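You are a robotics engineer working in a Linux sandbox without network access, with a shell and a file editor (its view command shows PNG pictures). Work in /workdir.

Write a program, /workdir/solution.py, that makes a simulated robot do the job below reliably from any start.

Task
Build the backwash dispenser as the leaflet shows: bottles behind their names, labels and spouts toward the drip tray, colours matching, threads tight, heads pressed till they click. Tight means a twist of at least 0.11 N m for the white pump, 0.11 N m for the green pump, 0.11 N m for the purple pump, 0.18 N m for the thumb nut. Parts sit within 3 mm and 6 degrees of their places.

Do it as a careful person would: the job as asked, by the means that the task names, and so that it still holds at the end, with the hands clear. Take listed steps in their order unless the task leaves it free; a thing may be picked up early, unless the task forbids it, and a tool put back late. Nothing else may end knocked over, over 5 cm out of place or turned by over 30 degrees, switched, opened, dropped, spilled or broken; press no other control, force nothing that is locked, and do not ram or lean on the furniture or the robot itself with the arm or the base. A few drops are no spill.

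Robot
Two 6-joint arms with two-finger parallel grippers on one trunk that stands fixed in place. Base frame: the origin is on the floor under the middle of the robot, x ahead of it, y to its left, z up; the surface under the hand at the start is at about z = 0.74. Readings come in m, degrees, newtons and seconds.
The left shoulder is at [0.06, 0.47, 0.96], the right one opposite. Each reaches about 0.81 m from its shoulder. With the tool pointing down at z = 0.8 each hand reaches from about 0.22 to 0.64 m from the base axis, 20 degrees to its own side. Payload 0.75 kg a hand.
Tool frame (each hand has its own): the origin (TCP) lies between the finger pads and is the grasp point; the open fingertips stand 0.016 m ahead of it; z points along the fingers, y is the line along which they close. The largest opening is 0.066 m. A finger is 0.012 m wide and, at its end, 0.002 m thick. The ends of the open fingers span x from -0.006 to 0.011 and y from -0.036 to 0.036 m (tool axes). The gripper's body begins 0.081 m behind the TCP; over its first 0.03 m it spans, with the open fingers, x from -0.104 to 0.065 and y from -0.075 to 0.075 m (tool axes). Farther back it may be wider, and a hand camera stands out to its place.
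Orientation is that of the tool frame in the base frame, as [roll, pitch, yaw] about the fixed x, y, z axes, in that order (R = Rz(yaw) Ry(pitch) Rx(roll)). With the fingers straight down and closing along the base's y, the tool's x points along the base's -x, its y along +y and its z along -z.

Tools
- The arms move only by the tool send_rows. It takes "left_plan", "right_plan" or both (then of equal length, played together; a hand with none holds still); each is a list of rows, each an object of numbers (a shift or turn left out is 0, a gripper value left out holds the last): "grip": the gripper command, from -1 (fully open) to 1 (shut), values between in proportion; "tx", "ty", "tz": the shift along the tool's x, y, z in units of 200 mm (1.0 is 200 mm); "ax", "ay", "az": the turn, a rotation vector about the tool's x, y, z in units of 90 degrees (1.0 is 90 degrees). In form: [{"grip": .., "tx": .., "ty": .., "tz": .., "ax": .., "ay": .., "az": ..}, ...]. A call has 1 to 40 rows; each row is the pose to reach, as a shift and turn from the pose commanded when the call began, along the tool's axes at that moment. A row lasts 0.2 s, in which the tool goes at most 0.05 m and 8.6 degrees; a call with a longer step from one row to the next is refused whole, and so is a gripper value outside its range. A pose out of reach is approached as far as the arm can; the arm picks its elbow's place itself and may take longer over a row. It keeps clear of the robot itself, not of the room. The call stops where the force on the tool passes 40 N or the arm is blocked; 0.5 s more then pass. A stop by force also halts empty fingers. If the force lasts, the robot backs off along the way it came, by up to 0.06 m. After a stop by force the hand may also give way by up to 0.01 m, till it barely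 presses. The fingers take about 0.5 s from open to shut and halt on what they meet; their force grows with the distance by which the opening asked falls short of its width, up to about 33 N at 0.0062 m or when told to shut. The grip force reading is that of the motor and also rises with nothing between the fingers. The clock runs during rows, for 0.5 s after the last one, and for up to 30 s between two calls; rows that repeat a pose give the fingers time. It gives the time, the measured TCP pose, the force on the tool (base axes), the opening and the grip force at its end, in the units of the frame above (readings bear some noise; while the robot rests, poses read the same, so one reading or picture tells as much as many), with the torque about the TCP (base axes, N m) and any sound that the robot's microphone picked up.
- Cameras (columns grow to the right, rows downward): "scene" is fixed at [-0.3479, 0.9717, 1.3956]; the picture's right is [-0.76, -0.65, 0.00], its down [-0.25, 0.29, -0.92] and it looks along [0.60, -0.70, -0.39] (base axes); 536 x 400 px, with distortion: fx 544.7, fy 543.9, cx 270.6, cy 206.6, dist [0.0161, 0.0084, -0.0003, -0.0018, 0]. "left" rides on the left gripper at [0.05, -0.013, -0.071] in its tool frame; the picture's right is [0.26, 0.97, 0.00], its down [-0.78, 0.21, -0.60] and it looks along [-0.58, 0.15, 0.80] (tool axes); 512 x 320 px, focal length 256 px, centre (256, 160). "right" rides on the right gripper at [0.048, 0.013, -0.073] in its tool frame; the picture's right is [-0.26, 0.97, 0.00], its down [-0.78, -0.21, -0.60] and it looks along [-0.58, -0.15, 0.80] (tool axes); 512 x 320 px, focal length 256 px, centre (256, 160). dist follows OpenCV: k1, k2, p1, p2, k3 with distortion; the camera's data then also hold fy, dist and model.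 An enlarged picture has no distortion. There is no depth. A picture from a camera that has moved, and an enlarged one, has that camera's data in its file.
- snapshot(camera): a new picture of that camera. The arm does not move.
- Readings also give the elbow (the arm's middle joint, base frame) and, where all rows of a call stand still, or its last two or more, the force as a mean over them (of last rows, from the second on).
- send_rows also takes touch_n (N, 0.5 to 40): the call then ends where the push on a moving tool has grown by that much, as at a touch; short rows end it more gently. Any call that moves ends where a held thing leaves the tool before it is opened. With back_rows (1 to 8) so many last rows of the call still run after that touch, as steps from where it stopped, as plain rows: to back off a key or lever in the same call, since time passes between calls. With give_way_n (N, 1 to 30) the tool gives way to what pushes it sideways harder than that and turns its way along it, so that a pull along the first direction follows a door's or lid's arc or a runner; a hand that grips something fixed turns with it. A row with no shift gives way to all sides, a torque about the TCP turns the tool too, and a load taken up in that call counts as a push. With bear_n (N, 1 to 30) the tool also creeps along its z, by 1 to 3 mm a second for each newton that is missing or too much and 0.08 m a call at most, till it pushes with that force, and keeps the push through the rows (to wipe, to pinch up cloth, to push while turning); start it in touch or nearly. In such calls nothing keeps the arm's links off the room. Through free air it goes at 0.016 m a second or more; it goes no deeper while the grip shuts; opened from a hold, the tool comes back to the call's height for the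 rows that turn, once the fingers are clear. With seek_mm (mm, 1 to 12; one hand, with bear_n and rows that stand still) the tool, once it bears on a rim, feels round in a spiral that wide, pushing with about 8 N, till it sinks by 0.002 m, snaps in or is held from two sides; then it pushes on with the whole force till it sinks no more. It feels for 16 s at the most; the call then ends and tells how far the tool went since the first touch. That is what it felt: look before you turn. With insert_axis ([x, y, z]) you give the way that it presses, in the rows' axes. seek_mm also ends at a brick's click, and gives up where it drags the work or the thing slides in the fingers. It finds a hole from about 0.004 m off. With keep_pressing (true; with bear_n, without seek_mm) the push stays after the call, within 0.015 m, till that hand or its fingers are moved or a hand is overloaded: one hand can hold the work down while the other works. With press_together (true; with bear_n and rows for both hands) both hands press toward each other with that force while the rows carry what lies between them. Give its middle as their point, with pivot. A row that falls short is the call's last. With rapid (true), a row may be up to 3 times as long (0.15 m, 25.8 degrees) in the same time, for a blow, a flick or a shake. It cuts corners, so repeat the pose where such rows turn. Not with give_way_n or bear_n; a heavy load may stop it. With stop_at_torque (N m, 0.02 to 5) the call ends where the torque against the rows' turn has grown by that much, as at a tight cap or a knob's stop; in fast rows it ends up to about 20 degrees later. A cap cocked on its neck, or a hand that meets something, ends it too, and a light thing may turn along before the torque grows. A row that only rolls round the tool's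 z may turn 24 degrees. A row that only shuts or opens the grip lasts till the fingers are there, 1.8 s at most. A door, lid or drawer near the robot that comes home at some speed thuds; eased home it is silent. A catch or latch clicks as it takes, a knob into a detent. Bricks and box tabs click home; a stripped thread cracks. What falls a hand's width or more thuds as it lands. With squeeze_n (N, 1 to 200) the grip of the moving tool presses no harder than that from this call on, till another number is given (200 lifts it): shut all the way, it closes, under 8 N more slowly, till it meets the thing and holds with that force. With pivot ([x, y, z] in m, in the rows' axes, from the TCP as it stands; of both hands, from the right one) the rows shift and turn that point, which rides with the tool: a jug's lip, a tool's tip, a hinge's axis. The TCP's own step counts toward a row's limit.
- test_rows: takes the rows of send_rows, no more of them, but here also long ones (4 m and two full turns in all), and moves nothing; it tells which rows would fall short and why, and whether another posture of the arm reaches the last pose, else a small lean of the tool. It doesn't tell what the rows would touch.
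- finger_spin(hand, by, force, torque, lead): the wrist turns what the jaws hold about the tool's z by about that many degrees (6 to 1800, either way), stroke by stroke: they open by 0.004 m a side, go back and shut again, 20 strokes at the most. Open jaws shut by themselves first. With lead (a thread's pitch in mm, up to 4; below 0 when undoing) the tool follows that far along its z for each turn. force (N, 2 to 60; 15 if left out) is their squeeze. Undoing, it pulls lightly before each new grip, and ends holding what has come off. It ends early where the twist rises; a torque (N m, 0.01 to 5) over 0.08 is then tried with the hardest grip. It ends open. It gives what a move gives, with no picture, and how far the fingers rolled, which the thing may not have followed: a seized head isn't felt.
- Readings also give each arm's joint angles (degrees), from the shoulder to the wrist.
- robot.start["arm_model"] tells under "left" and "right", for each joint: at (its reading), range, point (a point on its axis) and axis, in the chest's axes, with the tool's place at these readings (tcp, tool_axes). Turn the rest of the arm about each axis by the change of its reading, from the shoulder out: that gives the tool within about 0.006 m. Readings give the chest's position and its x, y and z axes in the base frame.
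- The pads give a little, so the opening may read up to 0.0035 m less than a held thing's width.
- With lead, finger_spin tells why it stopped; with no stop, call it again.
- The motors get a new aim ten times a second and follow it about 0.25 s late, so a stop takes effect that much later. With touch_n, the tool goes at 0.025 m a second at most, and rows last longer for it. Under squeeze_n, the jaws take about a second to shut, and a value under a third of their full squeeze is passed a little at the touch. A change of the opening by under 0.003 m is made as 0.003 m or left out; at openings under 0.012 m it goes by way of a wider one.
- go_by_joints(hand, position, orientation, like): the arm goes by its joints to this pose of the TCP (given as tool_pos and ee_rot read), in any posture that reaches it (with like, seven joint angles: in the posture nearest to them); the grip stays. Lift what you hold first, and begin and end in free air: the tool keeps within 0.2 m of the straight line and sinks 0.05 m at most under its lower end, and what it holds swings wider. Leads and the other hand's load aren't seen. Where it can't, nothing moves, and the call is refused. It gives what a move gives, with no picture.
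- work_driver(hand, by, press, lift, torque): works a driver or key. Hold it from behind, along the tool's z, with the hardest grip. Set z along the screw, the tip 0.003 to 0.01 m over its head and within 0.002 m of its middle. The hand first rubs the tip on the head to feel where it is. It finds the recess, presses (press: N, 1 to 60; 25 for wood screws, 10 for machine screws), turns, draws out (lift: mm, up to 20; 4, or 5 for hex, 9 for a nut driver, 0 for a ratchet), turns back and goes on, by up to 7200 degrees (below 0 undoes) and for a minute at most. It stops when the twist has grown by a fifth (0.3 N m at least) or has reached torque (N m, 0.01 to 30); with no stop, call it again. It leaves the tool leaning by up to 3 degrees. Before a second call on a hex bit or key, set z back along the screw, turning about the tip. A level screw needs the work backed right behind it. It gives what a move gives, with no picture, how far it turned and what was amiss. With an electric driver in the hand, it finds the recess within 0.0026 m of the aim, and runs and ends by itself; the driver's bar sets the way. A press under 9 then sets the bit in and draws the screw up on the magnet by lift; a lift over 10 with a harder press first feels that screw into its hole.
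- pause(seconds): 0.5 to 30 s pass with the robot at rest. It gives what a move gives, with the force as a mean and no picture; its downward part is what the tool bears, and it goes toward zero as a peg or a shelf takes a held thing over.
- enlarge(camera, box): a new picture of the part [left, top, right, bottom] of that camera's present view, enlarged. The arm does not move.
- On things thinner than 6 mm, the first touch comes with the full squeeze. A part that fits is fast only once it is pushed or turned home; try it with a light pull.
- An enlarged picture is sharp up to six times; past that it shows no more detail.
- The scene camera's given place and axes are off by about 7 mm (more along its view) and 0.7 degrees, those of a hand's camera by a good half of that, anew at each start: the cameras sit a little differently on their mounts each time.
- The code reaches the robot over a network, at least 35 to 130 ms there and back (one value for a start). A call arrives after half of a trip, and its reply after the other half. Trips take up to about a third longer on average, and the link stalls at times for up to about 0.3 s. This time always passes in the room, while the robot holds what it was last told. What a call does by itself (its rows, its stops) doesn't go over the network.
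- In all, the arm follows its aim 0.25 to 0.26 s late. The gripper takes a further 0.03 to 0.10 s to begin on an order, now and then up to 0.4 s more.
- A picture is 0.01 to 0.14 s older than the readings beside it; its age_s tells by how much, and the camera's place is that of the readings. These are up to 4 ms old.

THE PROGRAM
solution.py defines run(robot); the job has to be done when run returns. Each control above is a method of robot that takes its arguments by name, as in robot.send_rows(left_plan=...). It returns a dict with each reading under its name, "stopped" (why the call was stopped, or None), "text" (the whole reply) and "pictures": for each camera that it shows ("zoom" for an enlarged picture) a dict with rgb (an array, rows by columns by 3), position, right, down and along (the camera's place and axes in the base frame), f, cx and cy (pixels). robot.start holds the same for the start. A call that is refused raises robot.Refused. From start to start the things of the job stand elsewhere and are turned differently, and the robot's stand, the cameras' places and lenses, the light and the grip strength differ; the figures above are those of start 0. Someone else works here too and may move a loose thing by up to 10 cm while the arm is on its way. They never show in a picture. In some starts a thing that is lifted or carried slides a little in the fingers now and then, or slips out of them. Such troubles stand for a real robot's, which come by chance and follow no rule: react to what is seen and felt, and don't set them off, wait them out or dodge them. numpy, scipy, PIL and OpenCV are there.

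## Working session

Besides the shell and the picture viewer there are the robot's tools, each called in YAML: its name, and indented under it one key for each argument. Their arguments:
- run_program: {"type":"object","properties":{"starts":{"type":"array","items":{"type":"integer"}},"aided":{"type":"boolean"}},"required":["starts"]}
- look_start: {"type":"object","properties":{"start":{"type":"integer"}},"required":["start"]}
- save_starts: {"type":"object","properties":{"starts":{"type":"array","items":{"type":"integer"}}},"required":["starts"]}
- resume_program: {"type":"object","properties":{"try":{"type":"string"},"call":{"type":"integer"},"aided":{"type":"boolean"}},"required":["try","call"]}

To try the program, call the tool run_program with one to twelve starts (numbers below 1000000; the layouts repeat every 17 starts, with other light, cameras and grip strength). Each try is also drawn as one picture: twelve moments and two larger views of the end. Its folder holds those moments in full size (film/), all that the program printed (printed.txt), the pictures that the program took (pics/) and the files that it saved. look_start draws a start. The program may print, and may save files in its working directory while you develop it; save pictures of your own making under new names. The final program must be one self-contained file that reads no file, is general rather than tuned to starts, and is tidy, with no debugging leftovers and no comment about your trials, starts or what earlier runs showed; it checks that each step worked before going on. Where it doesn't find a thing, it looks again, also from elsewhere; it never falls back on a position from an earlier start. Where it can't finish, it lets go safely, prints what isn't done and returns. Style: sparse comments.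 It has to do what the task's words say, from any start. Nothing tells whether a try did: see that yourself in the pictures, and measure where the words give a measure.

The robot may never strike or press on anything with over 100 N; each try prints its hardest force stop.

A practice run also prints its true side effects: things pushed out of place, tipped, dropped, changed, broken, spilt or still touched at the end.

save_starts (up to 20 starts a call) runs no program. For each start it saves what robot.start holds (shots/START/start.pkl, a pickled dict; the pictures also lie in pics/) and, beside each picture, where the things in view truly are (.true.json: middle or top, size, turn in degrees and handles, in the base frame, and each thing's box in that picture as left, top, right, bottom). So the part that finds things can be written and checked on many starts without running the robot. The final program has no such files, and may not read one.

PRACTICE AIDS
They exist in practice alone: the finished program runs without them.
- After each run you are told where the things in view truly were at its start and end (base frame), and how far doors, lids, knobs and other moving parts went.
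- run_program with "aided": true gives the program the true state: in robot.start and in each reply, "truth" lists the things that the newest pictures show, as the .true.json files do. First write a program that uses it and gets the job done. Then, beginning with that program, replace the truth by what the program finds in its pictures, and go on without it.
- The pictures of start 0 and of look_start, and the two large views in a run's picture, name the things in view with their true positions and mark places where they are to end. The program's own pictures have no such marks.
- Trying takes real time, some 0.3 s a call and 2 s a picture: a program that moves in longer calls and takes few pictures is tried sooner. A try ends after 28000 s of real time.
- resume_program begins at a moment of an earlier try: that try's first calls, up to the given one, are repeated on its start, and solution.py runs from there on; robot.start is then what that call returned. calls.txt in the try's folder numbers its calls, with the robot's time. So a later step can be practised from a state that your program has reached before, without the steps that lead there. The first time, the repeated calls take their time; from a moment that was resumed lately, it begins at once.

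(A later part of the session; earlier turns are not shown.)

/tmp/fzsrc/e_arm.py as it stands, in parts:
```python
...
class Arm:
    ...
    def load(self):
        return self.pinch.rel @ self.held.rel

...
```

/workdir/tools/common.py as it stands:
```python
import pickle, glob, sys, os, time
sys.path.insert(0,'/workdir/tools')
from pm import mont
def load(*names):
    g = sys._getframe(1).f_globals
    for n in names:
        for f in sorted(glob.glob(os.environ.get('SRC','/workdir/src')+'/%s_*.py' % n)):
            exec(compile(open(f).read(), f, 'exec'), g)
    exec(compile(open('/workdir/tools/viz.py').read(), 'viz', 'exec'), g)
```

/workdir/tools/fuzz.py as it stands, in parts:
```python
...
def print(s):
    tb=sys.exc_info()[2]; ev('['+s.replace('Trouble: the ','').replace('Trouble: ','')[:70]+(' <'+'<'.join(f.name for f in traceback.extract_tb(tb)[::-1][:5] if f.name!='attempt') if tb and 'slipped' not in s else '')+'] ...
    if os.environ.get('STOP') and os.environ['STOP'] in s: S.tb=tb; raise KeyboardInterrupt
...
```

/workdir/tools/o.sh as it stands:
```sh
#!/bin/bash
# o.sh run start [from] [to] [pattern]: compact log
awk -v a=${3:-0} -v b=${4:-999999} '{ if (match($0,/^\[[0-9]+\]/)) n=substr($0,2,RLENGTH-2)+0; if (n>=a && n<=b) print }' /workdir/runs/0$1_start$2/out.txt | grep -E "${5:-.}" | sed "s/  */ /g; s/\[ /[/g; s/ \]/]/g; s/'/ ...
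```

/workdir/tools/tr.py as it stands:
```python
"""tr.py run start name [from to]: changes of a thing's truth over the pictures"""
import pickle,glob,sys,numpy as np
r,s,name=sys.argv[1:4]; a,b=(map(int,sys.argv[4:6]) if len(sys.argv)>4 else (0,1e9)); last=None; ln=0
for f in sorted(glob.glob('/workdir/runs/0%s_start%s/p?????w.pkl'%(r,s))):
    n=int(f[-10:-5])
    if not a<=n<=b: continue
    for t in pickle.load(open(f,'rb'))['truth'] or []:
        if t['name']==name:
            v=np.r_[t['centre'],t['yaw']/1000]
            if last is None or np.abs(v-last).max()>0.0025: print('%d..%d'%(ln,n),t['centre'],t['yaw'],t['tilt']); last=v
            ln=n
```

run_program:
  starts: [119,120,121,123,125,129,131,133,134]
  aided: true

```text
start 119: the program ran to its end; ended at 2500 s after 1629 calls; force stops 0; side effects: none; picture: runs/034_start119/film.png
truly, at the start (base frame, m): shampoo refill bottle middle [0.527, 0.346, 0.802], turned -87.0 degrees; conditioner refill bottle middle [0.449, 0.448, 0.802], turned 71.0 degrees; toner refill bottle middle [0.583, 0.26, 0.802], turned -82.0 degrees; locking bar middle [0.669, 0.354, 0.758], turned -84.0 degrees; drip tray middle [0.426, -0.145, 0.749], turned -87.0 degrees; drip grid middle [0.395, 0.218, 0.755], turned -103.0 degrees; white pump middle [0.452, -0.434, 0.755], turned 64.0 degrees; white pump head middle [0.572, -0.353, 0.749], turned -44.0 degrees; green pump middle [0.472, -0.069, 0.759], turned 120.0 degrees; green pump head middle [0.665, -0.503, 0.749], turned -13.0 degrees; purple pump middle [0.394, -0.481, 0.755], turned 49.0 degrees; purple pump head middle [0.556, -0.277, 0.749], turned -96.0 degrees; thumb nut middle [0.386, -0.377, 0.748], turned -159.0 degrees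; thumb nut middle [0.442, -0.318, 0.748], turned -112.0 degrees; dispenser stand middle [0.593, -0.007, 0.804], turned -87.0 degrees; pump holder middle [0.664, -0.303, 0.796], turned -87.0 degrees
truly, at the end (base frame, m): shampoo refill bottle middle [0.576, 0.076, 0.814], turned -75.0 degrees; conditioner refill bottle middle [0.595, 0.01, 0.814], turned -75.0 degrees; toner refill bottle middle [0.613, -0.058, 0.814], turned -75.0 degrees; locking bar middle [0.594, 0.009, 0.852], turned -74.0 degrees; drip tray middle [0.536, -0.008, 0.761], turned -74.0 degrees; drip grid middle [0.536, -0.009, 0.771], turned -74.0 degrees; white pump middle [0.576, 0.076, 0.833], turned -157.0 degrees; white pump head middle [0.56, 0.072, 0.901], turned -75.0 degrees; green pump middle [0.595, 0.01, 0.833], turned -166.0 degrees; green pump head middle [0.579, 0.005, 0.901], turned -74.0 degrees; purple pump middle [0.613, -0.058, 0.833], turned -175.0 degrees; purple pump head middle [0.598, -0.063, 0.901], turned -73.0 degrees; thumb nut middle [0.629, -0.114, 0.864], turned 140.0 degrees; thumb nut middle [0.56, 0.133, 0.864], turned -83.0 degrees

start 120: the program ran to its end; ended at 1495 s after 1035 calls; force stops 0; side effects: none; picture: runs/034_start120/film.png
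truly, at the start (base frame, m): shampoo refill bottle middle [0.517, 0.447, 0.802], turned -103.0 degrees; conditioner refill bottle middle [0.425, 0.418, 0.802], turned -135.0 degrees; toner refill bottle middle [0.468, 0.329, 0.802], turned -51.0 degrees; locking bar middle [0.606, 0.432, 0.758], turned -86.0 degrees; drip tray middle [0.444, -0.038, 0.749], turned -86.0 degrees; drip grid middle [0.394, 0.212, 0.755], turned -84.0 degrees; white pump middle [0.421, -0.257, 0.752], turned -41.0 degrees; white pump head middle [0.587, -0.234, 0.749], turned -75.0 degrees; green pump middle [0.442, 0.061, 0.761], turned -6.0 degrees; green pump head middle [0.568, -0.397, 0.749], turned 81.0 degrees; purple pump middle [0.742, -0.227, 0.759], turned -81.0 degrees; purple pump head middle [0.596, -0.179, 0.749], turned -99.0 degrees; thumb nut middle [0.469, -0.178, 0.748], turned 158.0 degrees; thumb nut middle [0.47, -0.368, 0.748], turned -144.0 degrees; dispenser stand middle [0.588, 0.102, 0.804], turned -88.0 degrees; pump holder middle [0.702, -0.184, 0.796], turned -86.0 degrees
truly, at the end (base frame, m): shampoo refill bottle middle [0.577, 0.175, 0.814], turned -81.0 degrees; conditioner refill bottle middle [0.588, 0.106, 0.814], turned -81.0 degrees; toner refill bottle middle [0.598, 0.038, 0.814], turned -81.0 degrees; locking bar middle [0.587, 0.106, 0.852], turned -81.0 degrees; drip tray middle [0.527, 0.096, 0.761], turned -81.0 degrees; drip grid middle [0.528, 0.096, 0.771], turned -81.0 degrees; white pump middle [0.421, -0.258, 0.752], turned -41.0 degrees; white pump head middle [0.587, -0.234, 0.749], turned -75.0 degrees; green pump middle [0.439, 0.57, 0.755], turned -31.0 degrees; green pump head middle [0.568, -0.397, 0.749], turned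 81.0 degrees; purple pump head middle [0.596, -0.179, 0.749], turned -99.0 degrees; thumb nut middle [0.568, 0.233, 0.864], turned 2.0 degrees; dispenser stand middle [0.551, 0.101, 0.804], turned -81.0 degrees; bar rest middle [0.606, 0.432, 0.747], turned -86.0 degrees; pump holder middle [0.702, -0.184, 0.796], turned -86.0 degrees; leaflet middle [0.879, 0.148, 0.873], turned -95.0 degrees
RuntimeError: too many troubles

start 121: the program ran to its end; ended at 2004 s after 1270 calls; force stops 0; side effects: bw rack was pushed out of place; picture: runs/034_start121/film.png
truly, at the start (base frame, m): shampoo refill bottle middle [0.517, 0.334, 0.802], turned -85.0 degrees; conditioner refill bottle middle [0.525, 0.501, 0.802], turned -10.0 degrees; toner refill bottle middle [0.532, 0.232, 0.802], turned -130.0 degrees; locking bar middle [0.648, 0.342, 0.758], turned -93.0 degrees; drip tray middle [0.433, -0.097, 0.749], turned 82.0 degrees; drip grid middle [0.371, 0.336, 0.755], turned 88.0 degrees; white pump middle [0.41, -0.349, 0.752], turned 175.0 degrees; white pump head middle [0.497, -0.28, 0.749], turned -78.0 degrees; green pump middle [0.383, -0.25, 0.752], turned 148.0 degrees; green pump head middle [0.495, -0.416, 0.749], turned 27.0 degrees; purple pump middle [0.645, -0.273, 0.756], turned -93.0 degrees; purple pump head middle [0.533, -0.194, 0.749], turned 54.0 degrees; thumb nut middle [0.358, -0.361, 0.748], turned 86.0 degrees; thumb nut middle [0.345, -0.423, 0.748], turned 5.0 degrees; pump holder middle [0.613, -0.282, 0.796], turned -93.0 degrees; dispenser stand middle [0.574, 0.021, 0.804], turned -93.0 degrees
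truly, at the end (base frame, m): shampoo refill bottle middle [0.566, 0.104, 0.814], turned -82.0 degrees; conditioner refill bottle middle [0.578, 0.035, 0.814], turned -82.0 degrees; toner refill bottle middle [0.59, -0.034, 0.814], turned -81.0 degrees; locking bar middle [0.579, 0.034, 0.852], turned -80.0 degrees; drip tray middle [0.517, 0.025, 0.761], turned 100.0 degrees; drip grid middle [0.517, 0.025, 0.771], turned 100.0 degrees; white pump middle [0.566, 0.104, 0.833], turned 179.0 degrees; white pump head middle [0.497, -0.28, 0.749], turned -78.0 degrees; green pump middle [0.578, 0.035, 0.833], turned -162.0 degrees; green pump head middle [0.353, -0.104, 0.749], turned -81.0 degrees; purple pump middle [0.59, -0.034, 0.833], turned -170.0 degrees; purple pump head middle [0.533, -0.194, 0.749], turned 54.0 degrees; thumb nut middle [0.6, -0.091, 0.864], turned 29.0 degrees; thumb nut middle [0.555, 0.161, 0.864], turned 32.0 degrees; dispenser stand middle [0.542, 0.029, 0.804], turned -80.0 degrees; pump holder middle [0.57, -0.476, 0.796], turned -111.0 degrees
TypeError: can't multiply sequence by non-int of type 'numpy.bool'

start 123: the program ran to its end; ended at 2341 s after 1543 calls; force stops 0; side effects: none; picture: runs/034_start123/film.png
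truly, at the start (base frame, m): shampoo refill bottle middle [0.488, 0.295, 0.802], turned -72.0 degrees; conditioner refill bottle middle [0.532, 0.426, 0.802], turned -13.0 degrees; toner refill bottle middle [0.492, 0.195, 0.802], turned -66.0 degrees; locking bar middle [0.621, 0.284, 0.758], turned -110.0 degrees; drip tray middle [0.356, -0.161, 0.749], turned -101.0 degrees; drip grid middle [0.384, 0.208, 0.755], turned -103.0 degrees; white pump middle [0.338, -0.335, 0.755], turned -57.0 degrees; white pump head middle [0.452, -0.354, 0.749], turned -101.0 degrees; green pump middle [0.613, -0.471, 0.752], turned 11.0 degrees; green pump head middle [0.428, -0.425, 0.749], turned -120.0 degrees; purple pump middle [0.648, -0.263, 0.755], turned -31.0 degrees; purple pump head middle [0.445, -0.246, 0.749], turned -105.0 degrees; thumb nut middle [0.685, -0.387, 0.748], turned -142.0 degrees; thumb nut middle [0.355, -0.508, 0.748], turned 88.0 degrees; pump holder middle [0.546, -0.321, 0.796], turned -101.0 degrees; dispenser stand middle [0.53, -0.026, 0.804], turned -96.0 degrees
truly, at the end (base frame, m): shampoo refill bottle middle [0.573, 0.04, 0.814], turned -98.0 degrees; conditioner refill bottle middle [0.566, -0.03, 0.814], turned -98.0 degrees; toner refill bottle middle [0.558, -0.099, 0.814], turned -97.0 degrees; locking bar middle [0.566, -0.029, 0.852], turned -96.0 degrees; drip tray middle [0.505, -0.022, 0.761], turned -96.0 degrees; drip grid middle [0.506, -0.022, 0.771], turned -96.0 degrees; white pump middle [0.573, 0.04, 0.833], turned -168.0 degrees; white pump head middle [0.557, 0.042, 0.901], turned -97.0 degrees; green pump middle [0.566, -0.03, 0.833], turned -98.0 degrees; green pump head middle [0.549, -0.028, 0.901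], turned -95.0 degrees; purple pump middle [0.558, -0.099, 0.833], turned 53.0 degrees; purple pump head middle [0.541, -0.098, 0.901], turned -95.0 degrees; thumb nut middle [0.58, 0.098, 0.864], turned -172.0 degrees; thumb nut middle [0.552, -0.157, 0.864], turned 149.0 degrees; pump holder middle [0.54, -0.32, 0.796], turned -102.0 degrees

start 125: the program ran to its end; ended at 1995 s after 1363 calls; force stops 0; side effects: none; picture: runs/034_start125/film.png
truly, at the start (base frame, m): shampoo refill bottle middle [0.397, 0.31, 0.802], turned -16.0 degrees; conditioner refill bottle middle [0.382, 0.476, 0.802], turned -67.0 degrees; toner refill bottle middle [0.386, 0.165, 0.802], turned -58.0 degrees; locking bar middle [0.523, 0.305, 0.758], turned -93.0 degrees; drip tray middle [0.302, -0.173, 0.749], turned -93.0 degrees; drip grid middle [0.277, 0.076, 0.755], turned 101.0 degrees; white pump middle [0.704, -0.206, 0.752], turned 103.0 degrees; white pump head middle [0.412, -0.359, 0.749], turned -86.0 degrees; green pump middle [0.533, -0.29, 0.759], turned 87.0 degrees; green pump head middle [0.409, -0.41, 0.749], turned -90.0 degrees; purple pump middle [0.331, -0.396, 0.755], turned 116.0 degrees; purple pump head middle [0.386, -0.288, 0.749], turned -25.0 degrees; thumb nut middle [0.284, -0.423, 0.748], turned 30.0 degrees; thumb nut middle [0.368, -0.081, 0.748], turned 38.0 degrees; dispenser stand middle [0.484, -0.035, 0.804], turned -89.0 degrees; pump holder middle [0.497, -0.334, 0.796], turned -89.0 degrees
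truly, at the end (base frame, m): shampoo refill bottle middle [0.518, 0.035, 0.814], turned -90.0 degrees; conditioner refill bottle middle [0.52, -0.034, 0.814], turned -90.0 degrees; toner refill bottle middle [0.521, -0.104, 0.814], turned -90.0 degrees; locking bar middle [0.52, -0.035, 0.852], turned -88.0 degrees; drip tray middle [0.459, -0.036, 0.761], turned -88.0 degrees; drip grid middle [0.46, -0.035, 0.771], turned 91.0 degrees; white pump middle [0.518, 0.035, 0.833], turned 161.0 degrees; white pump head middle [0.501, 0.035, 0.901], turned -89.0 degrees; green pump middle [0.52, -0.034, 0.833], turned -178.0 degrees; green pump head middle [0.503, -0.035, 0.901], turned -88.0 degrees; purple pump middle [0.521, -0.104, 0.833], turned 172.0 degrees; purple pump head middle [0.505, -0.105, 0.901], turned -88.0 degrees; thumb nut middle [0.523, -0.163, 0.864], turned -125.0 degrees; thumb nut middle [0.516, 0.093, 0.864], turned 46.0 degrees; pump holder middle [0.497, -0.334, 0.796], turned -89.0 degrees; bar rest middle [0.522, 0.305, 0.747], turned -93.0 degrees

start 129: the program ran to its end; ended at 2376 s after 1585 calls; force stops 0; side effects: none; picture: runs/034_start129/film.png
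truly, at the start (base frame, m): shampoo refill bottle middle [0.442, 0.318, 0.802], turned -94.0 degrees; conditioner refill bottle middle [0.351, 0.458, 0.802], turned -113.0 degrees; toner refill bottle middle [0.456, 0.237, 0.802], turned -107.0 degrees; locking bar middle [0.579, 0.402, 0.758], turned -98.0 degrees; drip tray middle [0.376, -0.091, 0.749], turned -88.0 degrees; drip grid middle [0.347, 0.221, 0.755], turned -97.0 degrees; white pump middle [0.418, -0.053, 0.76], turned -30.0 degrees; white pump head middle [0.518, -0.235, 0.749], turned -94.0 degrees; green pump middle [0.308, -0.247, 0.755], turned 94.0 degrees; green pump head middle [0.507, -0.338, 0.749], turned 18.0 degrees; purple pump middle [0.708, -0.241, 0.752], turned -57.0 degrees; purple pump head middle [0.494, -0.148, 0.749], turned -93.0 degrees; thumb nut middle [0.43, -0.435, 0.748], turned 90.0 degrees; thumb nut middle [0.429, -0.322, 0.748], turned 100.0 degrees; pump holder middle [0.619, -0.24, 0.796], turned -81.0 degrees; dispenser stand middle [0.545, 0.046, 0.804], turned -88.0 degrees
truly, at the end (base frame, m): shampoo refill bottle middle [0.578, 0.117, 0.814], turned -89.0 degrees; conditioner refill bottle middle [0.581, 0.047, 0.814], turned -89.0 degrees; toner refill bottle middle [0.584, -0.023, 0.814], turned -89.0 degrees; locking bar middle [0.581, 0.048, 0.852], turned -87.0 degrees; drip tray middle [0.521, 0.045, 0.761], turned -88.0 degrees; drip grid middle [0.521, 0.045, 0.771], turned -88.0 degrees; white pump middle [0.578, 0.117, 0.833], turned -169.0 degrees; white pump head middle [0.562, 0.117, 0.901], turned -88.0 degrees; green pump middle [0.581, 0.047, 0.833], turned -150.0 degrees; green pump head middle [0.564, 0.046, 0.902], turned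 -87.0 degrees; purple pump middle [0.584, -0.023, 0.833], turned 131.0 degrees; purple pump head middle [0.567, -0.023, 0.901], turned -88.0 degrees; thumb nut middle [0.586, -0.081, 0.864], turned 120.0 degrees; thumb nut middle [0.576, 0.175, 0.864], turned 111.0 degrees

start 131: the program ran to its end; ended at 2653 s after 1663 calls; force stops 0; side effects: none; picture: runs/034_start131/film.png
truly, at the start (base frame, m): shampoo refill bottle middle [0.462, 0.378, 0.802], turned -104.0 degrees; conditioner refill bottle middle [0.516, 0.477, 0.802], turned -122.0 degrees; toner refill bottle middle [0.551, 0.308, 0.802], turned 114.0 degrees; locking bar middle [0.644, 0.402, 0.758], turned -78.0 degrees; drip tray middle [0.429, -0.061, 0.749], turned -68.0 degrees; drip grid middle [0.428, 0.167, 0.755], turned -86.0 degrees; white pump middle [0.381, -0.292, 0.756], turned 6.0 degrees; white pump head middle [0.582, -0.215, 0.749], turned -78.0 degrees; green pump middle [0.408, -0.354, 0.752], turned 37.0 degrees; green pump head middle [0.567, -0.336, 0.749], turned 78.0 degrees; purple pump middle [0.748, -0.24, 0.755], turned 124.0 degrees; purple pump head middle [0.553, -0.123, 0.749], turned -128.0 degrees; thumb nut middle [0.431, -0.204, 0.748], turned 116.0 degrees; thumb nut middle [0.628, -0.262, 0.748], turned 75.0 degrees; dispenser stand middle [0.582, 0.085, 0.804], turned -85.0 degrees; bar rest middle [0.644, 0.402, 0.747], turned -78.0 degrees
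truly, at the end (base frame, m): shampoo refill bottle middle [0.577, 0.153, 0.814], turned -86.0 degrees; conditioner refill bottle middle [0.583, 0.083, 0.814], turned -87.0 degrees; toner refill bottle middle [0.589, 0.013, 0.814], turned -86.0 degrees; locking bar middle [0.583, 0.083, 0.852], turned -85.0 degrees; drip tray middle [0.523, 0.078, 0.761], turned -85.0 degrees; drip grid middle [0.524, 0.079, 0.771], turned -85.0 degrees; white pump middle [0.577, 0.153, 0.833], turned -167.0 degrees; white pump head middle [0.56, 0.152, 0.902], turned -85.0 degrees; green pump middle [0.583, 0.083, 0.833], turned 173.0 degrees; green pump head middle [0.566, 0.082, 0.901], turned -86.0 degrees; purple pump middle [0.589, 0.013, 0.833], turned -166.0 degrees; purple pump head middle [0.572, 0.012, 0.901], turned -85.0 degrees; thumb nut middle [0.572, 0.21, 0.864], turned 98.0 degrees; thumb nut middle [0.593, -0.045, 0.864], turned 41.0 degrees

start 133: the program ran to its end; ended at 2362 s after 1526 calls; force stops 0; side effects: none; picture: runs/034_start133/film.png
truly, at the start (base frame, m): shampoo refill bottle middle [0.449, 0.366, 0.802], turned -69.0 degrees; conditioner refill bottle middle [0.437, 0.468, 0.802], turned -97.0 degrees; toner refill bottle middle [0.479, 0.244, 0.802], turned -99.0 degrees; locking bar middle [0.584, 0.379, 0.758], turned -74.0 degrees; drip tray middle [0.419, -0.142, 0.749], turned -102.0 degrees; drip grid middle [0.34, 0.192, 0.755], turned 118.0 degrees; white pump middle [0.477, -0.366, 0.755], turned 39.0 degrees; white pump head middle [0.543, -0.268, 0.749], turned 44.0 degrees; green pump middle [0.53, -0.455, 0.755], turned -132.0 degrees; green pump head middle [0.577, -0.374, 0.749],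 turned -94.0 degrees; purple pump middle [0.62, -0.455, 0.755], turned -164.0 degrees; purple pump head middle [0.533, -0.174, 0.749], turned 117.0 degrees; thumb nut middle [0.392, -0.392, 0.748], turned 132.0 degrees; thumb nut middle [0.731, -0.295, 0.748], turned 17.0 degrees; pump holder middle [0.652, -0.276, 0.796], turned -84.0 degrees; dispenser stand middle [0.565, 0.016, 0.804], turned -84.0 degrees
truly, at the end (base frame, m): shampoo refill bottle middle [0.559, 0.085, 0.814], turned -85.0 degrees; conditioner refill bottle middle [0.567, 0.016, 0.814], turned -84.0 degrees; toner refill bottle middle [0.574, -0.054, 0.814], turned -85.0 degrees; locking bar middle [0.567, 0.015, 0.852], turned -84.0 degrees; drip tray middle [0.506, 0.009, 0.761], turned -84.0 degrees; drip grid middle [0.507, 0.009, 0.771], turned -84.0 degrees; white pump middle [0.559, 0.085, 0.833], turned -156.0 degrees; white pump head middle [0.543, 0.083, 0.901], turned -84.0 degrees; green pump middle [0.567, 0.016, 0.833], turned -146.0 degrees; green pump head middle [0.55, 0.014, 0.901], turned -83.0 degrees; purple pump middle [0.574, -0.054, 0.833], turned -175.0 degrees; purple pump head middle [0.557, -0.056, 0.901], turned -83.0 degrees; thumb nut middle [0.579, -0.111, 0.864], turned -175.0 degrees; thumb nut middle [0.553, 0.143, 0.864], turned 14.0 degrees

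start 134: the program ran to its end; ended at 2285 s after 1367 calls; force stops 0; side effects: bw rack was pushed out of place; picture: runs/034_start134/film.png
truly, at the start (base frame, m): shampoo refill bottle middle [0.579, 0.346, 0.802], turned -178.0 degrees; conditioner refill bottle middle [0.429, 0.374, 0.802], turned -92.0 degrees; toner refill bottle middle [0.556, 0.233, 0.802], turned -98.0 degrees; locking bar middle [0.664, 0.34, 0.758], turned -95.0 degrees; drip tray middle [0.354, -0.126, 0.749], turned 65.0 degrees; drip grid middle [0.354, 0.179, 0.755], turned -116.0 degrees; white pump middle [0.248, -0.345, 0.755], turned 91.0 degrees; white pump head middle [0.433, -0.292, 0.749], turned -64.0 degrees; green pump middle [0.67, -0.33, 0.755], turned -8.0 degrees; green pump head middle [0.422, -0.379, 0.749], turned -82.0 degrees; purple pump middle [0.379, -0.171, 0.767], turned -146.0 degrees; purple pump head middle [0.467, -0.201, 0.749], turned 103.0 degrees; thumb nut middle [0.513, -0.461, 0.748], turned -4.0 degrees; thumb nut middle [0.651, -0.29, 0.748], turned -179.0 degrees; dispenser stand middle [0.525, 0.007, 0.804], turned -95.0 degrees; pump holder middle [0.556, -0.315, 0.796], turned -86.0 degrees
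truly, at the end (base frame, m): shampoo refill bottle middle [0.522, 0.09, 0.814], turned -84.0 degrees; conditioner refill bottle middle [0.531, 0.021, 0.814], turned -84.0 degrees; toner refill bottle middle [0.541, -0.049, 0.814], turned -84.0 degrees; locking bar middle [0.532, 0.021, 0.852], turned -82.0 degrees; drip tray middle [0.47, 0.013, 0.761], turned 98.0 degrees; drip grid middle [0.471, 0.012, 0.771], turned -82.0 degrees; white pump middle [0.522, 0.09, 0.833], turned -145.0 degrees; white pump head middle [0.337, 0.046, 0.749], turned -75.0 degrees; green pump middle [0.531, 0.021, 0.833], turned -175.0 degrees; green pump head middle [0.515, 0.019, 0.901], turned -82.0 degrees; purple pump middle [0.541, -0.049, 0.833], turned -146.0 degrees; purple pump head middle [0.524, -0.051, 0.901], turned -82.0 degrees; thumb nut middle [0.548, -0.106, 0.864], turned -17.0 degrees; thumb nut middle [0.514, 0.148, 0.864], turned -148.0 degrees; dispenser stand middle [0.495, 0.016, 0.804], turned -82.0 degrees; pump holder middle [0.564, -0.457, 0.796], turned -86.0 degrees
TypeError: can't multiply sequence by non-int of type 'numpy.bool'
```

```bash
cd /workdir && for s in 119 120 121 123 125 129 131 133 134; do echo "== $s"; W=170 tools/o.sh 34 $s 0 9999 "PRINT| < |Error|end:|left the tool|thud|force|examine"; done; grep -A22 Traceback runs/034_start121/out.txt | grep -v '\^\^' | tail -3;  tail -12 runs/034_start134/out.txt
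```

```text
== 119
[153] * send_rows stopped in row 9 (right hand): the held thing left the tool; the commanded pose is now the None
[153] PRINT Trouble: the green pump slipped out.
[153] send < follow < slide < lift < fetch < set_aside < clear_stand < attempt
[567] * send_rows stopped in row 11 (left hand): the held thing left the tool; the commanded pose is now the None
[567] PRINT Trouble: the nut slipped out.
[567] send < follow < slide < lift < fetch < bring < install < attempt
[1629] end: real 2516 s, cpu 206 s, clock 2500.4
== 120
[217] examine (True, grid)
[502] * send_rows stopped in row 7 (left hand): the held thing left the tool; the commanded pose is now the None
[502] PRINT Trouble: the nut slipped out.
[502] send < follow < travel < go < carry < bring < install < attempt
[590] examine (False, nut)
[590] PRINT Trouble: the nut does not sit right.
[590] install < attempt
[599] examine (False, nut)
[683] examine (False, nut)
[683] PRINT Trouble: the nut does not sit right.
[683] install < attempt
[692] examine (False, nut)
[758] examine (True, nut)
[914] PRINT Trouble: the nut is tight but not down.
[914] screw < attempt
[946] PRINT Trouble: the nut is tight but not down.
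[946] screw < attempt
[977] PRINT Trouble: the nut is tight but not down.
[977] screw < attempt
[1006] PRINT Trouble: the nut is tight but not down.
[1006] screw < attempt
[1035] PRINT Trouble: the nut is tight but not down.
[1035] screw < attempt
 if D.troubles > D.most: raise RuntimeError(too many troubles)
RuntimeError: too many troubles
[1035] end: real 1367 s, cpu 133 s, clock None
== 121
TypeError: cant multiply sequence by non-int of type numpy.bool
[1270] end: real 2067 s, cpu 172 s, clock None
== 123
[1543] end: real 2388 s, cpu 188 s, clock 2340.7
== 125
[1363] end: real 2042 s, cpu 169 s, clock 1995.0
== 129
[1543] examine (False, tray)
[1543] PRINT Not done: the tray is off its place.
[1552] examine (True, nut)
[1561] examine (True, white head)
[1585] end: real 2362 s, cpu 168 s, clock 2376.0
== 131
[281] * send_rows stopped in row 8 (left hand): the held thing left the tool; the commanded pose is now the thud
[281] PRINT Trouble: the green bottle slipped out.
[281] send < follow < travel < go < carry < bring < install < attempt
[1632] examine (True, green head)
[1641] examine (True, white head)
[1663] end: real 2586 s, cpu 205 s, clock 2653.3
== 133
[1526] end: real 2377 s, cpu 186 s, clock 2362.2
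== 134
TypeError: cant multiply sequence by non-int of type numpy.bool
[1367] end: real 2344 s, cpu 187 s, clock None
    arm, goal = self.bring(part)
  File "solution.py", line 2356, in bring
    move = self.fetch(part)
  File "solution.py", line 1764, in discover
    if self.locate(arm, wide, part, list(self.guesses(wide, part, seed)), LOOKS[part.kind][3]):
                                    ~~~~^^^^^^^^^^^^^^^^^^^^^^^^^^^^^^^^
  File "solution.py", line 1713, in guesses
    for T in restings(part):
             ~~~~~~~~^^^^^^
  File "solution.py", line 1639, in restings
    + [grounded(part.shape, T @ bulk) for T in part.fallen * sides.get(part.kind, [])])
                                               ~~~~~~~~~~~~^~~~~~~~~~~~~~~~~~~~~~~~~~
TypeError: can't multiply sequence by non-int of type 'numpy.bool'

[1367] end: real 2344 s, cpu 187 s, clock None
```

```bash
cd /workdir && W=190 tools/o.sh 34 120 535 765 "sight|sink|wiggle|stroke|examine|PRINT|plan|measure" | grep -v measure | cut -c1-180; W=150 tools/o.sh 34 120 860 950 "sight|stroke|PRINT|wrench"
```

```text
[538] sight [-0.9 -0.64 36.93 -0.25 0.2 -0.2] sc 0.68 F [-0.6 0.1 0.8] err [-5.6 -6.1 4.2] tilt 139
[542] sight [14.46 1.49 17.53 6.83 -37.59 -0.1] sc 0.86 F [0.5 -0.7 1.7] err [0.7 1.2 -3.] tilt 139
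[548] sink False [1.2 -0. 57.4 -0.2 -0. 0.3] [2.3 -2. 1.7]
[549] wiggle (([-0.6, 2.6, 49.2, 0.9, 1. , 0.5]), array([-7.2, 3.1, -1.8]))
[570] sink False [1.2 0. 9.4 -1. 0.1 0.1] [4. -1.4 10.1]
[573] sight [-0.62 -1. 9.88 -4.23 7.57 0.04] sc 0.83 F [4. -1.4 10.1] err [-1.7 -1.1 -3.] tilt 178
[574] stroke -75 None False tz 0.06 went -75 [36. 126.8 125.9] 26.2
[581] sight [-1.15 2.1 9.5 -1.56 10.08 -74.06] sc 0.58 F [2.1 -1.1 -1.6] err [-7.2 -3.9 1.6] tilt 133
[590] sight [-2.11 -1.96 8.03 -6.02 6.12 -4.23] sc 0.68 F [4.4 -4. 0.3] err [-7.9 -5.4 0.2] tilt 133
[590] examine (False, nut)
[590] PRINT Trouble: the nut does not sit right.
[599] sight [-0.51 1.44 -0.49 -8.53 3.91 -3.98] sc 0.79 F [-6.2 -0.7 -0.4] err [-4.8 -2.9 -8.3] tilt 133
[599] examine (False, nut)
[607] plan ==== nut left cost 2.6 relay grasp [-6.5 3.8 18.] yaw -30.0 tilt 150.0 lean 22/30 q [-19. 42. 63. -17. 69. 145.] [-31. 30. 119. 65. 30. 61.]
[623] plan ==== nut left cost 0.6 direct grasp [0.8 -2.2 21.4] yaw 110.0 tilt 172.5 lean 8/8 q [-19. 31. 109. 7. 33. -14.] [-28. 42. 61. 7. 70. -18.]
[640] sight [-1.65 5.28 44.46 -4.28 -0.97 -0.26] sc 0.84 F [5.3 -2.2 -0.8] err [4.8 -0.5 -6.3] tilt 167
[644] sight [-3.3 5.36 24.25 -5.79 -0.98 0.1] sc 0.74 F [-5. 0.8 -0.6] err [-0.4 0.2 -4.5] tilt 171
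[657] sink False [0.5 0.4 8.5 -0.2 0.2 -0.4] [0.6 0.5 -1.]
[663] sink False [0.4 -0.2 8.1 -0.5 -0.4 -1.6] [-0.2 -0.8 3.4]
[666] sight [-0.7 1.46 9.6 6.82 2.16 -1.61] sc 0.82 F [-0.2 -0.8 3.4] err [-1.9 -0.2 -2.2] tilt 177
[667] stroke -75 None False tz 0.04 went -75 [34.4 128.4 125.6] 26.4
[674] sight [1.15 -3.85 4.59 7.64 0.36 -76.17] sc 0.68 F [0.3 -0.8 -0.9] err [-1. -0.1 -3.2] tilt 142
[683] sight [4.98 -0.03 3.92 3.87 4.98 3.79] sc 0.61 F [5.4 -1.7 -0.5] err [-0.2 -0.7 -3.9] tilt 142
[683] examine (False, nut)
[683] PRINT Trouble: the nut does not sit right.
[692] sight [4.68 0.55 4.26 2.56 3.62 3.8] sc 0.60 F [-5.9 2.1 -2.6] err [-0.4 0.2 -3.5] tilt 142
[692] examine (False, nut)
[696] plan ==== nut left cost 0.5 direct grasp [-0.2 -0. 21.7] yaw -170.0 tilt 157.5 lean 11/22 q [-28. 41. 63. 9. 66. -24.] [-29. 33. 81. 13. 45. -24.]
[713] sight [0.55 0.27 39.04 0.53 -5.37 -0.11] sc 0.70 F [4.6 -2. -0.6] err [-0.5 -1.9 -3.7] tilt 178
[717] sight [-1.43 0.68 21.92 -2.03 -0.55 -0.6] sc 0.70 F [-3.1 1.8 -0.2] err [-1.8 -2.1 -2.8] tilt 176
[728] sink False [1.7 -0.4 9. -0.4 1.2 -1.5] [1.2 -1.9 3.8]
[738] sink False [0.2 -1.1 5.5 -0.2 -0.4 -4.1] [9.7 -6.5 -1.8]
[741] sight [-0.39 -0.65 5.15 1.22 -6.71 -3.9] sc 0.79 F [9.7 -6.5 -1.8] err [-0.7 -0.8 -3.7] tilt 177
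[742] stroke -75 None False tz 0.07 went -74 [35.5 127.4 121.1] 24.400000000000002
[749] sight [-0.1 -1.24 1.52 -1.74 -4.97 -78.] sc 0.82 F [5.2 -1.5 -0.2] err [0.2 -0.7 -4.3] tilt 180
[758] sight [-0.21 -0.95 2.74 1.45 -3.55 1.96] sc 0.85 F [4.1 -1.6 0.1] err [-0.5 0.4 -3.] tilt 180
[758] examine (True, nut)
[758] plan ==== nut right cost 4.1 direct grasp [-3.4 1.9 20.8] yaw 150.0 tilt 135.0 lean 45/45 q [31. 33. 123. -90. 39. 147.] [39. 51. 54. 1. 30. 4.]
[860] stroke -150 0.08 False tz 0.04 went -149 [35.1 128.1 114.7] 26.8
[865] stroke -150 0.08 False tz 0.05 went -150 [35.1 128.1 114.1] 26.7
[872] stroke -150 0.08 False tz 0.09 went -149 [35.1 128.1 113.7] 26.7
[877] stroke -150 0.08 False tz 0.06 went -150 [35.1 128.1 113.3] 26.8
[882] stroke -150 0.08 False tz 0.08 went -149 [35.1 128.1 112.8] 26.8
[887] stroke -150 0.08 False tz 0.06 went -149 [35.1 128.1 112.5] 26.7
[892] stroke -150 0.08 True tz -0.02 went -67 [35.1 128.2 112.1] 26.9
[899] stroke -25 None False tz 0.34 went -24 [35.1 128.2 111.7] 26.599999999999998
[905] stroke -25 None False tz 0.34 went -24 [35. 128.2 111.7] 26.599999999999998
[914] sight [-1.43 0.19 -3.45 -2.31 -2.35 -88.06] sc 0.90 F [-7.1 2.9 -1.8] err [-0.8 0.3 -3.2] tilt 180
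[914] PRINT Trouble: the nut is tight but not down.
[914] wrench (nut, left, lean 5, np.int64(150), ([-28., 49., 49., 10., 82., -80.]), array([-26., 49., 49., -0., 82., 74.]))
[925] stroke -150 0.08 True tz -0.06 went -81 [34.6 128.2 112.4] 27.099999999999998
[931] stroke -25 None False tz 0.41 went -24 [34.6 128.2 112.2] 26.599999999999998
[937] stroke -25 None False tz 0.38 went -24 [34.6 128.2 112.3] 26.599999999999998
[946] sight [-1.58 0.06 -3.2 -3.07 -2.51 -88.06] sc 0.88 F [0.1 -0.3 -0.9] err [-0.9 1.3 -3.] tilt 180
[946] PRINT Trouble: the nut is tight but not down.
[946] wrench (nut, left, lean 0, np.int64(150), ([-27., 50., 47., 5., 84., -48.]), array([-28., 49., 49., 5., 83., 101.]))
```

```bash
cd /workdir && W=170 tools/o.sh 34 129 1495 1590; W=170 tools/o.sh 34 131 1590 1663 "sight|examine"
```

```text
[1495] sink False [0.3 0. 6.7 0.4 -0.3 0.1] [-4. 3. 4.9]
[1498] measure (0.86 36, [-0.16 -0.02 0.16] mm [0.26 -0.26 0.07] deg, sd, [0.2 0.3 0.29] mm [1.55 0.69 1.02] deg, gap 24.4, ([-4. , 3. , 4.9]))
[1498] sight [0.31 0.03 6.59 0.79 -0.11 0.08] sc 0.87 F [-4. 3. 4.9] err [-0.4 0.2 0.3] tilt 0
[1499] * send_rows snap
[1499] wiggle (([0. , 0.2, 0.4, 1.1, 0.4, -0.4]), array([-0.5, -0.6, 16.8]))
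[1506] sight [0.15 0.06 0.74 0.55 -0.02 0.01] sc 0.85 F [3.6 -3.7 -0.4] err [-0.6 -0.7 0.4] tilt 0
[1506] STEP install (white head,) True ([0.562, 0.117, 0.901], [0.892, 0.911], -88.0, 0) clock 2266.2 real 2286
[1506] checkpoint 1506
[1506] STEP push_home (white head,) True ([0.562, 0.117, 0.901], [0.892, 0.911], -88.0, 0) clock 2266.2 real 2286
[1506] checkpoint 1506
[1506] STEP aim (white head,) True ([0.562, 0.117, 0.901], [0.892, 0.911], -88.0, 0) clock 2266.2 real 2286
[1506] checkpoint 1506
[1510] find_stand (right, 0.95, [3.13 -1.33 1.] mm [-0.3 -0.31 -0.22] deg, [544.6 48.7 740.] yaw 2.2 tilt 0.0)
[1513] sight [-1.71 1.32 4.58 -0.12 -0.67 -0.] sc 0.85 F [1.3 -2.2 1.1] err [-1.9 1.6 4.8] tilt 0
[1516] sight [-0.13 -0.22 0.65 0.02 -0.23 -0.46] sc 0.90 F [1.3 -2.2 1.1] err [-0.3 -0.8 0.3] tilt 0
[1519] sight [-1.81 -0.32 0.8 3.39 -1.19 0.41] sc 0.72 F [1.3 -2.2 1.1] err [-1.9 -0.6 -0.9] tilt 1
[1522] sight [-6.73 -8.56 -0.29 0.03 -0.62 0.05] sc 0.53 F [1.3 -2.2 1.1] err [-7.2 -9.5 -0.8] tilt 0
[1525] sight [-0.47 -0.43 0.18 0.51 -0.28 23.54] sc 0.94 F [1.3 -2.2 1.1] err [-0.5 -0. 0.4] tilt 0
[1528] sight [-0.2 0.32 0.35 0.54 -0.15 24.09] sc 0.91 F [1.3 -2.2 1.1] err [-0.2 0.5 0.4] tilt 0
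[1531] sight [-0.23 0.74 0.66 1.2 -0.33 -20.02] sc 0.85 F [1.3 -2.2 1.1] err [0.3 0.6 0.7] tilt 0
[1534] sight [-0.8 -0.3 -0.2 0.8 1.01 -13.6] sc 0.95 F [1.3 -2.2 1.1] err [-1.1 1.2 -0.1] tilt 0
[1538] find_stand (left, 0.94, [0.47 1.45 0.72] mm [0.01 -0.18 0.18] deg, [544.6 48.7 740.] yaw 2.2 tilt 0.0)
[1540] find_stand (right, 0.89, [-0.79 -1.93 -1.01] mm [-0.57 0.4 -0.34] deg, [544.6 48.7 740.] yaw 2.2 tilt 0.0)
[1543] sight [-2.95 -0.06 1.44 -0.12 -0.73 -0.06] sc 0.85 F [-4.6 2.2 -0.1] err [-3. -0.1 0.7] tilt 0
[1543] examine (False, tray)
[1543] PRINT Not done: the tray is off its place.
[1547] find_stand (left, 0.92, [-1.82 -1.36 -0.15] mm [-0.14 0.31 0.21] deg, [544.6 48.7 740.] yaw 2.2 tilt 0.0)
[1549] find_stand (right, 0.90, [-0.44 -0.71 -0.53] mm [-0.4 0.22 -0.15] deg, [544.6 48.7 740.] yaw 2.2 tilt 0.0)
[1552] sight [0.35 -0.25 0.4 0.34 -0.63 -1.36] sc 0.93 F [6.2 -3.8 0.] err [0.2 0. 0.7] tilt 0
[1552] examine (True, nut)
[1556] find_stand (left, 0.87, [-1.01 0.45 -0.32] mm [-0.05 0.12 0.07] deg, [544.6 48.7 740.] yaw 2.2 tilt 0.0)
[1558] find_stand (right, 0.88, [-0.82 -0.42 -0.19] mm [-0.43 0.19 -0.02] deg, [544.6 48.7 740.] yaw 2.2 tilt 0.0)
[1561] sight [0.42 -0.02 0.49 0.29 -0.02 -0.61] sc 0.80 F [5. -2.8 0.6] err [0. -0.7 0.2] tilt 0
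[1561] examine (True, white head)
[1561] STEP review True () clock 2326.1 real 2332
[1561] checkpoint 1561
[1565] recheck (True, holder, False, [558.2 -462.3 740.] yaw -36.6 tilt 0.1)
[1567] track (True, holder, 0.95 33, [2.79 1.16 -0.01] mm [-0.03 -0.02 -0.38] deg, [0.26 0.03 -1.94] mm [0.07 -0.17 0.06] deg)
[1569] track (True, holder, 0.91 20, [0.14 -0.12 0.02] mm [-0.01 -0. 0.4] deg, [-0.12 0.01 0.69] mm [0.04 -0.02 0.04] deg)
[1571] take (True, holder, gap 7.8 of 7.4, [0.85 0.01 0.33] mm [0.05 -0.37 -0.14] deg)
[1575] haul ([1.72 -3.12 3.77] mm [0.78 -0.41 1.79] deg, ([-6. , -2.5, 1.4]), np.float64(7.9))
[1581] recheck (True, holder, False, [611.3 -236.8 740.] yaw 7.6 tilt 0.1)
[1581] drag ([611.3 -236.8 740.] yaw 7.6 tilt 0.1, [617.9 -238. 740.1] yaw 8.9 tilt 0.1)
[1581] STEP return_holder True () clock 2370.4 real 2360
[1581] checkpoint 1581
[1585] STEP rest True () clock 2376.0 real 2362
[1585] checkpoint 1585
[1585] end: real 2362 s, cpu 168 s, clock 2376.0
[1595] sight [-0.71 0.77 0.49 1.57 0.75 -0.18] sc 0.83 F [3.7 -2.3 -0.1] err [0.5 0.2 -0.6] tilt 1
[1602] sight [-1.48 1.53 -1.62 0.38 -0.36 -77.62] sc 0.69 F [1.1 -1.4 1.6] err [0.1 1.7 -1.4] tilt 0
[1605] sight [-0.37 -0.37 0.35 0.23 0.11 -54.92] sc 0.94 F [1.1 -1.4 1.6] err [-1.3 -0.5 0.6] tilt 0
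[1608] sight [-0.1 -0.47 0.59 -0.13 -0.24 0.23] sc 0.89 F [1.1 -1.4 1.6] err [-1.1 -0.5 0.2] tilt 0
[1611] sight [-0.93 -2.21 -7.3 0.6 1.13 2.59] sc 0.70 F [1.1 -1.4 1.6] err [-0.6 -2.8 -7.3] tilt 0
[1614] sight [1.46 0.32 0.98 0.4 -0.06 15.01] sc 0.81 F [1.1 -1.4 1.6] err [3.4 -4.3 -0.4] tilt 1
[1617] sight [-0.05 -0.25 0.01 0.28 0.84 0.13] sc 0.97 F [1.1 -1.4 1.6] err [-1.9 0.1 0.1] tilt 0
[1620] sight [-0.03 -0.99 0. 0.74 0.06 -20.92] sc 0.86 F [1.1 -1.4 1.6] err [0.3 -0.3 0.1] tilt 0
[1623] sight [-0.2 1.23 -0.07 1.21 -0.18 -30.44] sc 0.93 F [1.1 -1.4 1.6] err [-0.1 1.2 -0.] tilt 0
[1632] sight [-0.12 -0.37 0.45 0.37 0. -0.3] sc 0.88 F [-5.6 2.2 -0.7] err [-0.2 -0.3 0.1] tilt 0
[1632] examine (True, green head)
[1641] sight [0.16 0.33 0.36 1.1 0.39 0.] sc 0.81 F [5. -0.7 -0.6] err [0.5 -0.5 -0.8] tilt 1
[1641] examine (True, white head)
```

```bash
cd /workdir && W=200 tools/o.sh 34 120 498 540; python tools/tr.py 34 120 'thumb nut' 500 540 | head -20; ls runs/034_start120/p005[0-3]*; cat tools/w.py
```

```text
[499] take (True, nut, gap 26.8 of 27.0, [-1.26 -0.02 0.77] mm [-0.19 -0.18 -0.06] deg)
[501] measure (0.91 11, [-0.07 0.07 0.02] mm [-0.2 -0.65 0.06] deg, sd, [0.63 0.26 1.11] mm [1.68 2.36 1.98] deg, gap 26.8, ([-0.2, -0.7, -2.6]))
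[502] * send_rows stopped in row 7 (left hand): the held thing left the tool; the commanded pose is now the None
[502] PRINT Trouble: the nut slipped out.
[502] send < follow < travel < go < carry < bring < install < attempt
[508] discover (left, 507, [])
[512] discover (left, 510, [nut])
[512] recheck (False, nut, False, [425.8 32.3 756.] yaw -180.0 tilt 178.9)
[515] discover (left, 514, [nut])
[518] discover (left, 517, [])
[521] recheck (True, nut, False, [424.6 32.4 734.9] yaw -0.3 tilt 6.1)
[521] plan ==== nut left cost 4.3 direct grasp [2.3 0.4 21.4] yaw -170.0 tilt 172.5 lean 2/8 q [-52. 59. 53. 6. 67. -63.] [-28. 42. 61. 7. 70. -18.]
[523] track (True, nut, 0.93 17, [0.6 0.42 -2.15] mm [-1.76 2.44 0.] deg, [-0.02 0.01 -0.2] mm [-0. -0. -0.] deg)
[525] track (True, nut, 0.92 16, [0.29 -0.11 0.09] mm [0.56 -2.22 0.03] deg, [-0.13 0.02 0.69] mm [0. -0.01 -0.] deg)
[527] take (True, nut, gap 26.2 of 27.0, [-0.84 -0.03 -0.82] mm [-0.31 0.16 -0.27] deg)
[529] measure (0.86 12, [0.04 0.06 -3.95] mm [-0. 4.5 0.01] deg, sd, [0.55 0.27 1.06] mm [1.73 2.61 1.99] deg, gap 26.2, ([0.4, -1.1, -3.]))
[531] measure (0.86 12, [0.9 -0.04 -11.26] mm [0.29 30.53 -0.27] deg, sd, [0.8 0.28 1.01] mm [1.65 2.44 1.99] deg, gap 26.2, ([-4.9, 3.1, -0.8]))
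[533] measure (0.73 12, [-0.42 0.12 1.75] mm [-0.05 0.08 -0.11] deg, sd, [0.71 0.27 1.01] mm [1.66 2.43 1.99] deg, gap 26.2, ([1.1, -0.9, 0.9]))
[535] find_stand (right, 0.94, [1.79 -0.18 -0.76] mm [-0.2 0.14 -0.32] deg, [550.9 97.3 740.] yaw 8.5 tilt 0.0)
[538] measure (0.72 22, [-0.78 -0.14 0.28] mm [0.15 -0.01 -0.2] deg, sd, [0.4 0.28 0.55] mm [1.62 2.18 1.99] deg, gap 26.2, ([-0.6, 0.1, 0.8]))
[538] sight [-0.9 -0.64 36.93 -0.25 0.2 -0.2] sc 0.68 F [-0.6 0.1 0.8] err [-5.6 -6.1 4.2] tilt 139
0..501 [0.409, 0.014, 0.794] 161.0 1
501..501 [0.47, -0.368, 0.748] -144.0 0
501..529 [0.423, 0.037, 0.794] 159.0 179
529..529 [0.47, -0.368, 0.748] -144.0 0
529..531 [0.567, 0.232, 0.908] 137.0 169
531..531 [0.47, -0.368, 0.748] -144.0 0
531..533 [0.573, 0.237, 0.897] -171.0 139
533..533 [0.47, -0.368, 0.748] -144.0 0
533..535 [0.573, 0.237, 0.897] -171.0 139
535..535 [0.47, -0.368, 0.748] -144.0 0
535..536 [0.573, 0.237, 0.897] -171.0 139
536..536 [0.47, -0.368, 0.748] -144.0 0
536..537 [0.573, 0.237, 0.897] -171.0 139
537..537 [0.47, -0.368, 0.748] -144.0 0
537..540 [0.574, 0.237, 0.883] -171.0 139
540..540 [0.47, -0.368, 0.748] -144.0 0
runs/034_start120/p00501w.pkl
runs/034_start120/p00507w.pkl
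runs/034_start120/p00508z.pkl
runs/034_start120/p00510w.pkl
runs/034_start120/p00511z.pkl
runs/034_start120/p00512z.pkl
runs/034_start120/p00514w.pkl
runs/034_start120/p00515z.pkl
runs/034_start120/p00517w.pkl
runs/034_start120/p00518z.pkl
runs/034_start120/p00520w.pkl
runs/034_start120/p00521z.pkl
runs/034_start120/p00523w.pkl
runs/034_start120/p00525w.pkl
runs/034_start120/p00529w.pkl
runs/034_start120/p00531w.pkl
runs/034_start120/p00533w.pkl
runs/034_start120/p00535w.pkl
runs/034_start120/p00536w.pkl
runs/034_start120/p00537w.pkl
runs/034_start120/p00538z.pkl
"""w.py cols scale gamma overlay globs...: montage of dev pictures -> tmp/a.png"""
import sys; sys.path.insert(0,'/workdir/tools')
from common import *; load(*'abcdef')
def read(f):
    p=pickle.load(open(f,'rb')); p['rgb']=cv2.imdecode(p['jpg'],1)[...,::-1]; return p
if __name__=='__main__':
    cols,k,g,over=int(sys.argv[1]),float(sys.argv[2]),float(sys.argv[3]),int(sys.argv[4]); ims=[]
    for f in [f for a in sys.argv[5:] for f in sorted(glob.glob(a))]:
        p=read(f); pic=Picture(p,Node(p['H']@p['mount']))
        B=[Part(a,T,c) for a,c,T in p['things']] if over else []
        ims.append((f[5:-4],draw(pic,B,[Node(p['H'],None,finger_shape(round(float(p['gap'])),0.8))],k,g)))
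    mont(ims,'/workdir/tmp/a.png',cols)
```

```bash
cd /workdir && R=runs/034_start120; python tools/w.py 3 1 0.8 0 $R/p00508z.pkl $R/p00511z.pkl $R/p00515z.pkl $R/p00518z.pkl $R/p00521z.pkl $R/p00525w.pkl; cat tools/replay.py; python - <<'E'
import pickle
for n in ('508z','511z','521z','525w'):
    p=pickle.load(open('/workdir/runs/034_start120/p00%s.pkl'%n,'rb')); print([ (t['centre'],t['tilt']) for t in p['truth'] if 'nut' in t['name']])
E
```

```text
"""exec: replays logged sight() calls"""
import sys,re; sys.path.insert(0,'/workdir/tools')
from common import *; load(*'abcdefghijkl'); exec(open('/workdir/tools/data.py').read())
def sights(dirs):
    for d in dirs:
        kind=None
        for l in open(d+'/out.txt'):
            m=re.match(r'\[(\d+)\] (sight|plan ==== (?:white |green |purple )?(\w+))',l)
            if m and m[3]: kind=m[3]
            elif m: yield d,int(m[1]),kind
W0=Job(FakeRobot(0))
def set_arm(w,p):
    a=w.arms[p['arm']=='right']; a.q=p['q']; a.hand.rel=p['H']; a.camera.rel=p['mount']; a.gap=p['gap']; a.fingers.shape=finger_shape(round(float(a.gap)),0.8); a.trust_sight=lambda:None
    def picture(box=None):
        pic=Picture(p,a.camera); h=pic.hues.reshape(-1,3); h=h[h[:,2]>np.percentile(h[:,2],60)]; pic.classify(np.median(h[:,:2],axis=0)); return pic
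    a.picture=picture; a.held=None; return a
def set_things(w,p):
    w.things=[Part(k,T,c) for k,c,T in p['things']]; w.stand,w.leaflet=w.things[:2]; w.parts=[b for b in w.things[2:] if b.kind!='rest']; w.bench=w.stand.T; w.names.parent=w.stand
    nuts=w.all('nut')
    if len(nuts)==2 and nuts[0].p[1]<nuts[1].p[1]: w.parts.remove(nuts[0]); w.parts.append(nuts[0])
    for b in w.parts:
        if b.kind=='bottle' and b.colour: b.shape=SHAPES['labelled']
        if b.kind in RISE and norm(b.p-w.place(b)[:3,3])<.012: b.attach(w.stand)
def stage_sight(d,n,kind):
    w=W0; z=glob.glob(d+'/p%05dz.pkl'%n); k=n-len(z); own,obs=read(d+'/p%05dw.pkl'%k),read(d+'/p%05dw.pkl'%(k-1))
    arm,other=set_arm(w,own),set_arm(w,obs); set_things(w,own); Z=[read(f) for f in z]
    other.enlarge=lambda *a:[Picture(p,other.camera) for p in Z]
    if own['held']:
        part=w.things[own['held']]; w.hold(arm,part)
    else: part=min(w.all(kind),key=lambda b:norm(b.middle-apply(arm.hand.T,(0,0,.06))))
    if part.kind=='nut' and norm((part.p-w.place(part)[:3,3])[:2])>.1: b=w.all('nut')[0]; w.parts.remove(b); w.parts.append(b)
    goal=min(w.goals(part),key=lambda T:norm(rvec(inv(T)@part.T)))
    truth=[t for p in [own,obs]+Z for t in p['truth'] or []]
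    return w,arm,part,w.seat(part,goal),truth
def error(w,part,truth):
    T=[t for t in truth if kind_of(t['name'])==part.kind and part.colour in (None,colour_of(t['name']))]; S=[t for t in truth if 'stand' in t['name']]
    if not T or not S: return None
    t=min(T,key=lambda t:norm(t['centre']-part.middle)); P=frame(w.stand.T,(*S[0]['centre'][:2],TABLE))@inv(w.stand.T)@part.T
    return np.r_[(apply(P,part.shape.middle)-t['centre'])/MM,tilt_of(P)-t['tilt']]
def world_at(run,start,n):
    """the world as at a wide picture"""
    d='/workdir/runs/%03d_start%d/'%(run,start); w=W0; p=read(d+'p%05dw.pkl'%n)
    S=pickle.load(open([f for f in sorted(glob.glob(d+'state*.pkl')) if int(f[-9:-4])<=n][-1],'rb'))
    for a,(_,mount,v) in zip(w.arms,S['arms']): a.errors,a.view,a.camera.rel,a.fix=v['errors'],v['view'],mount,np.zeros(6)
    arm=set_arm(w,p); set_things(w,p); vars(w).update(S['world']); o=w.other(arm); o.q=o.parking; o.hand.rel=o.pose(o.q); o.held=None; w.parked=[o]
    if p['held']: w.hold(arm,w.things[p['held']])
    return w,arm
[]
[]
[]
[]
```

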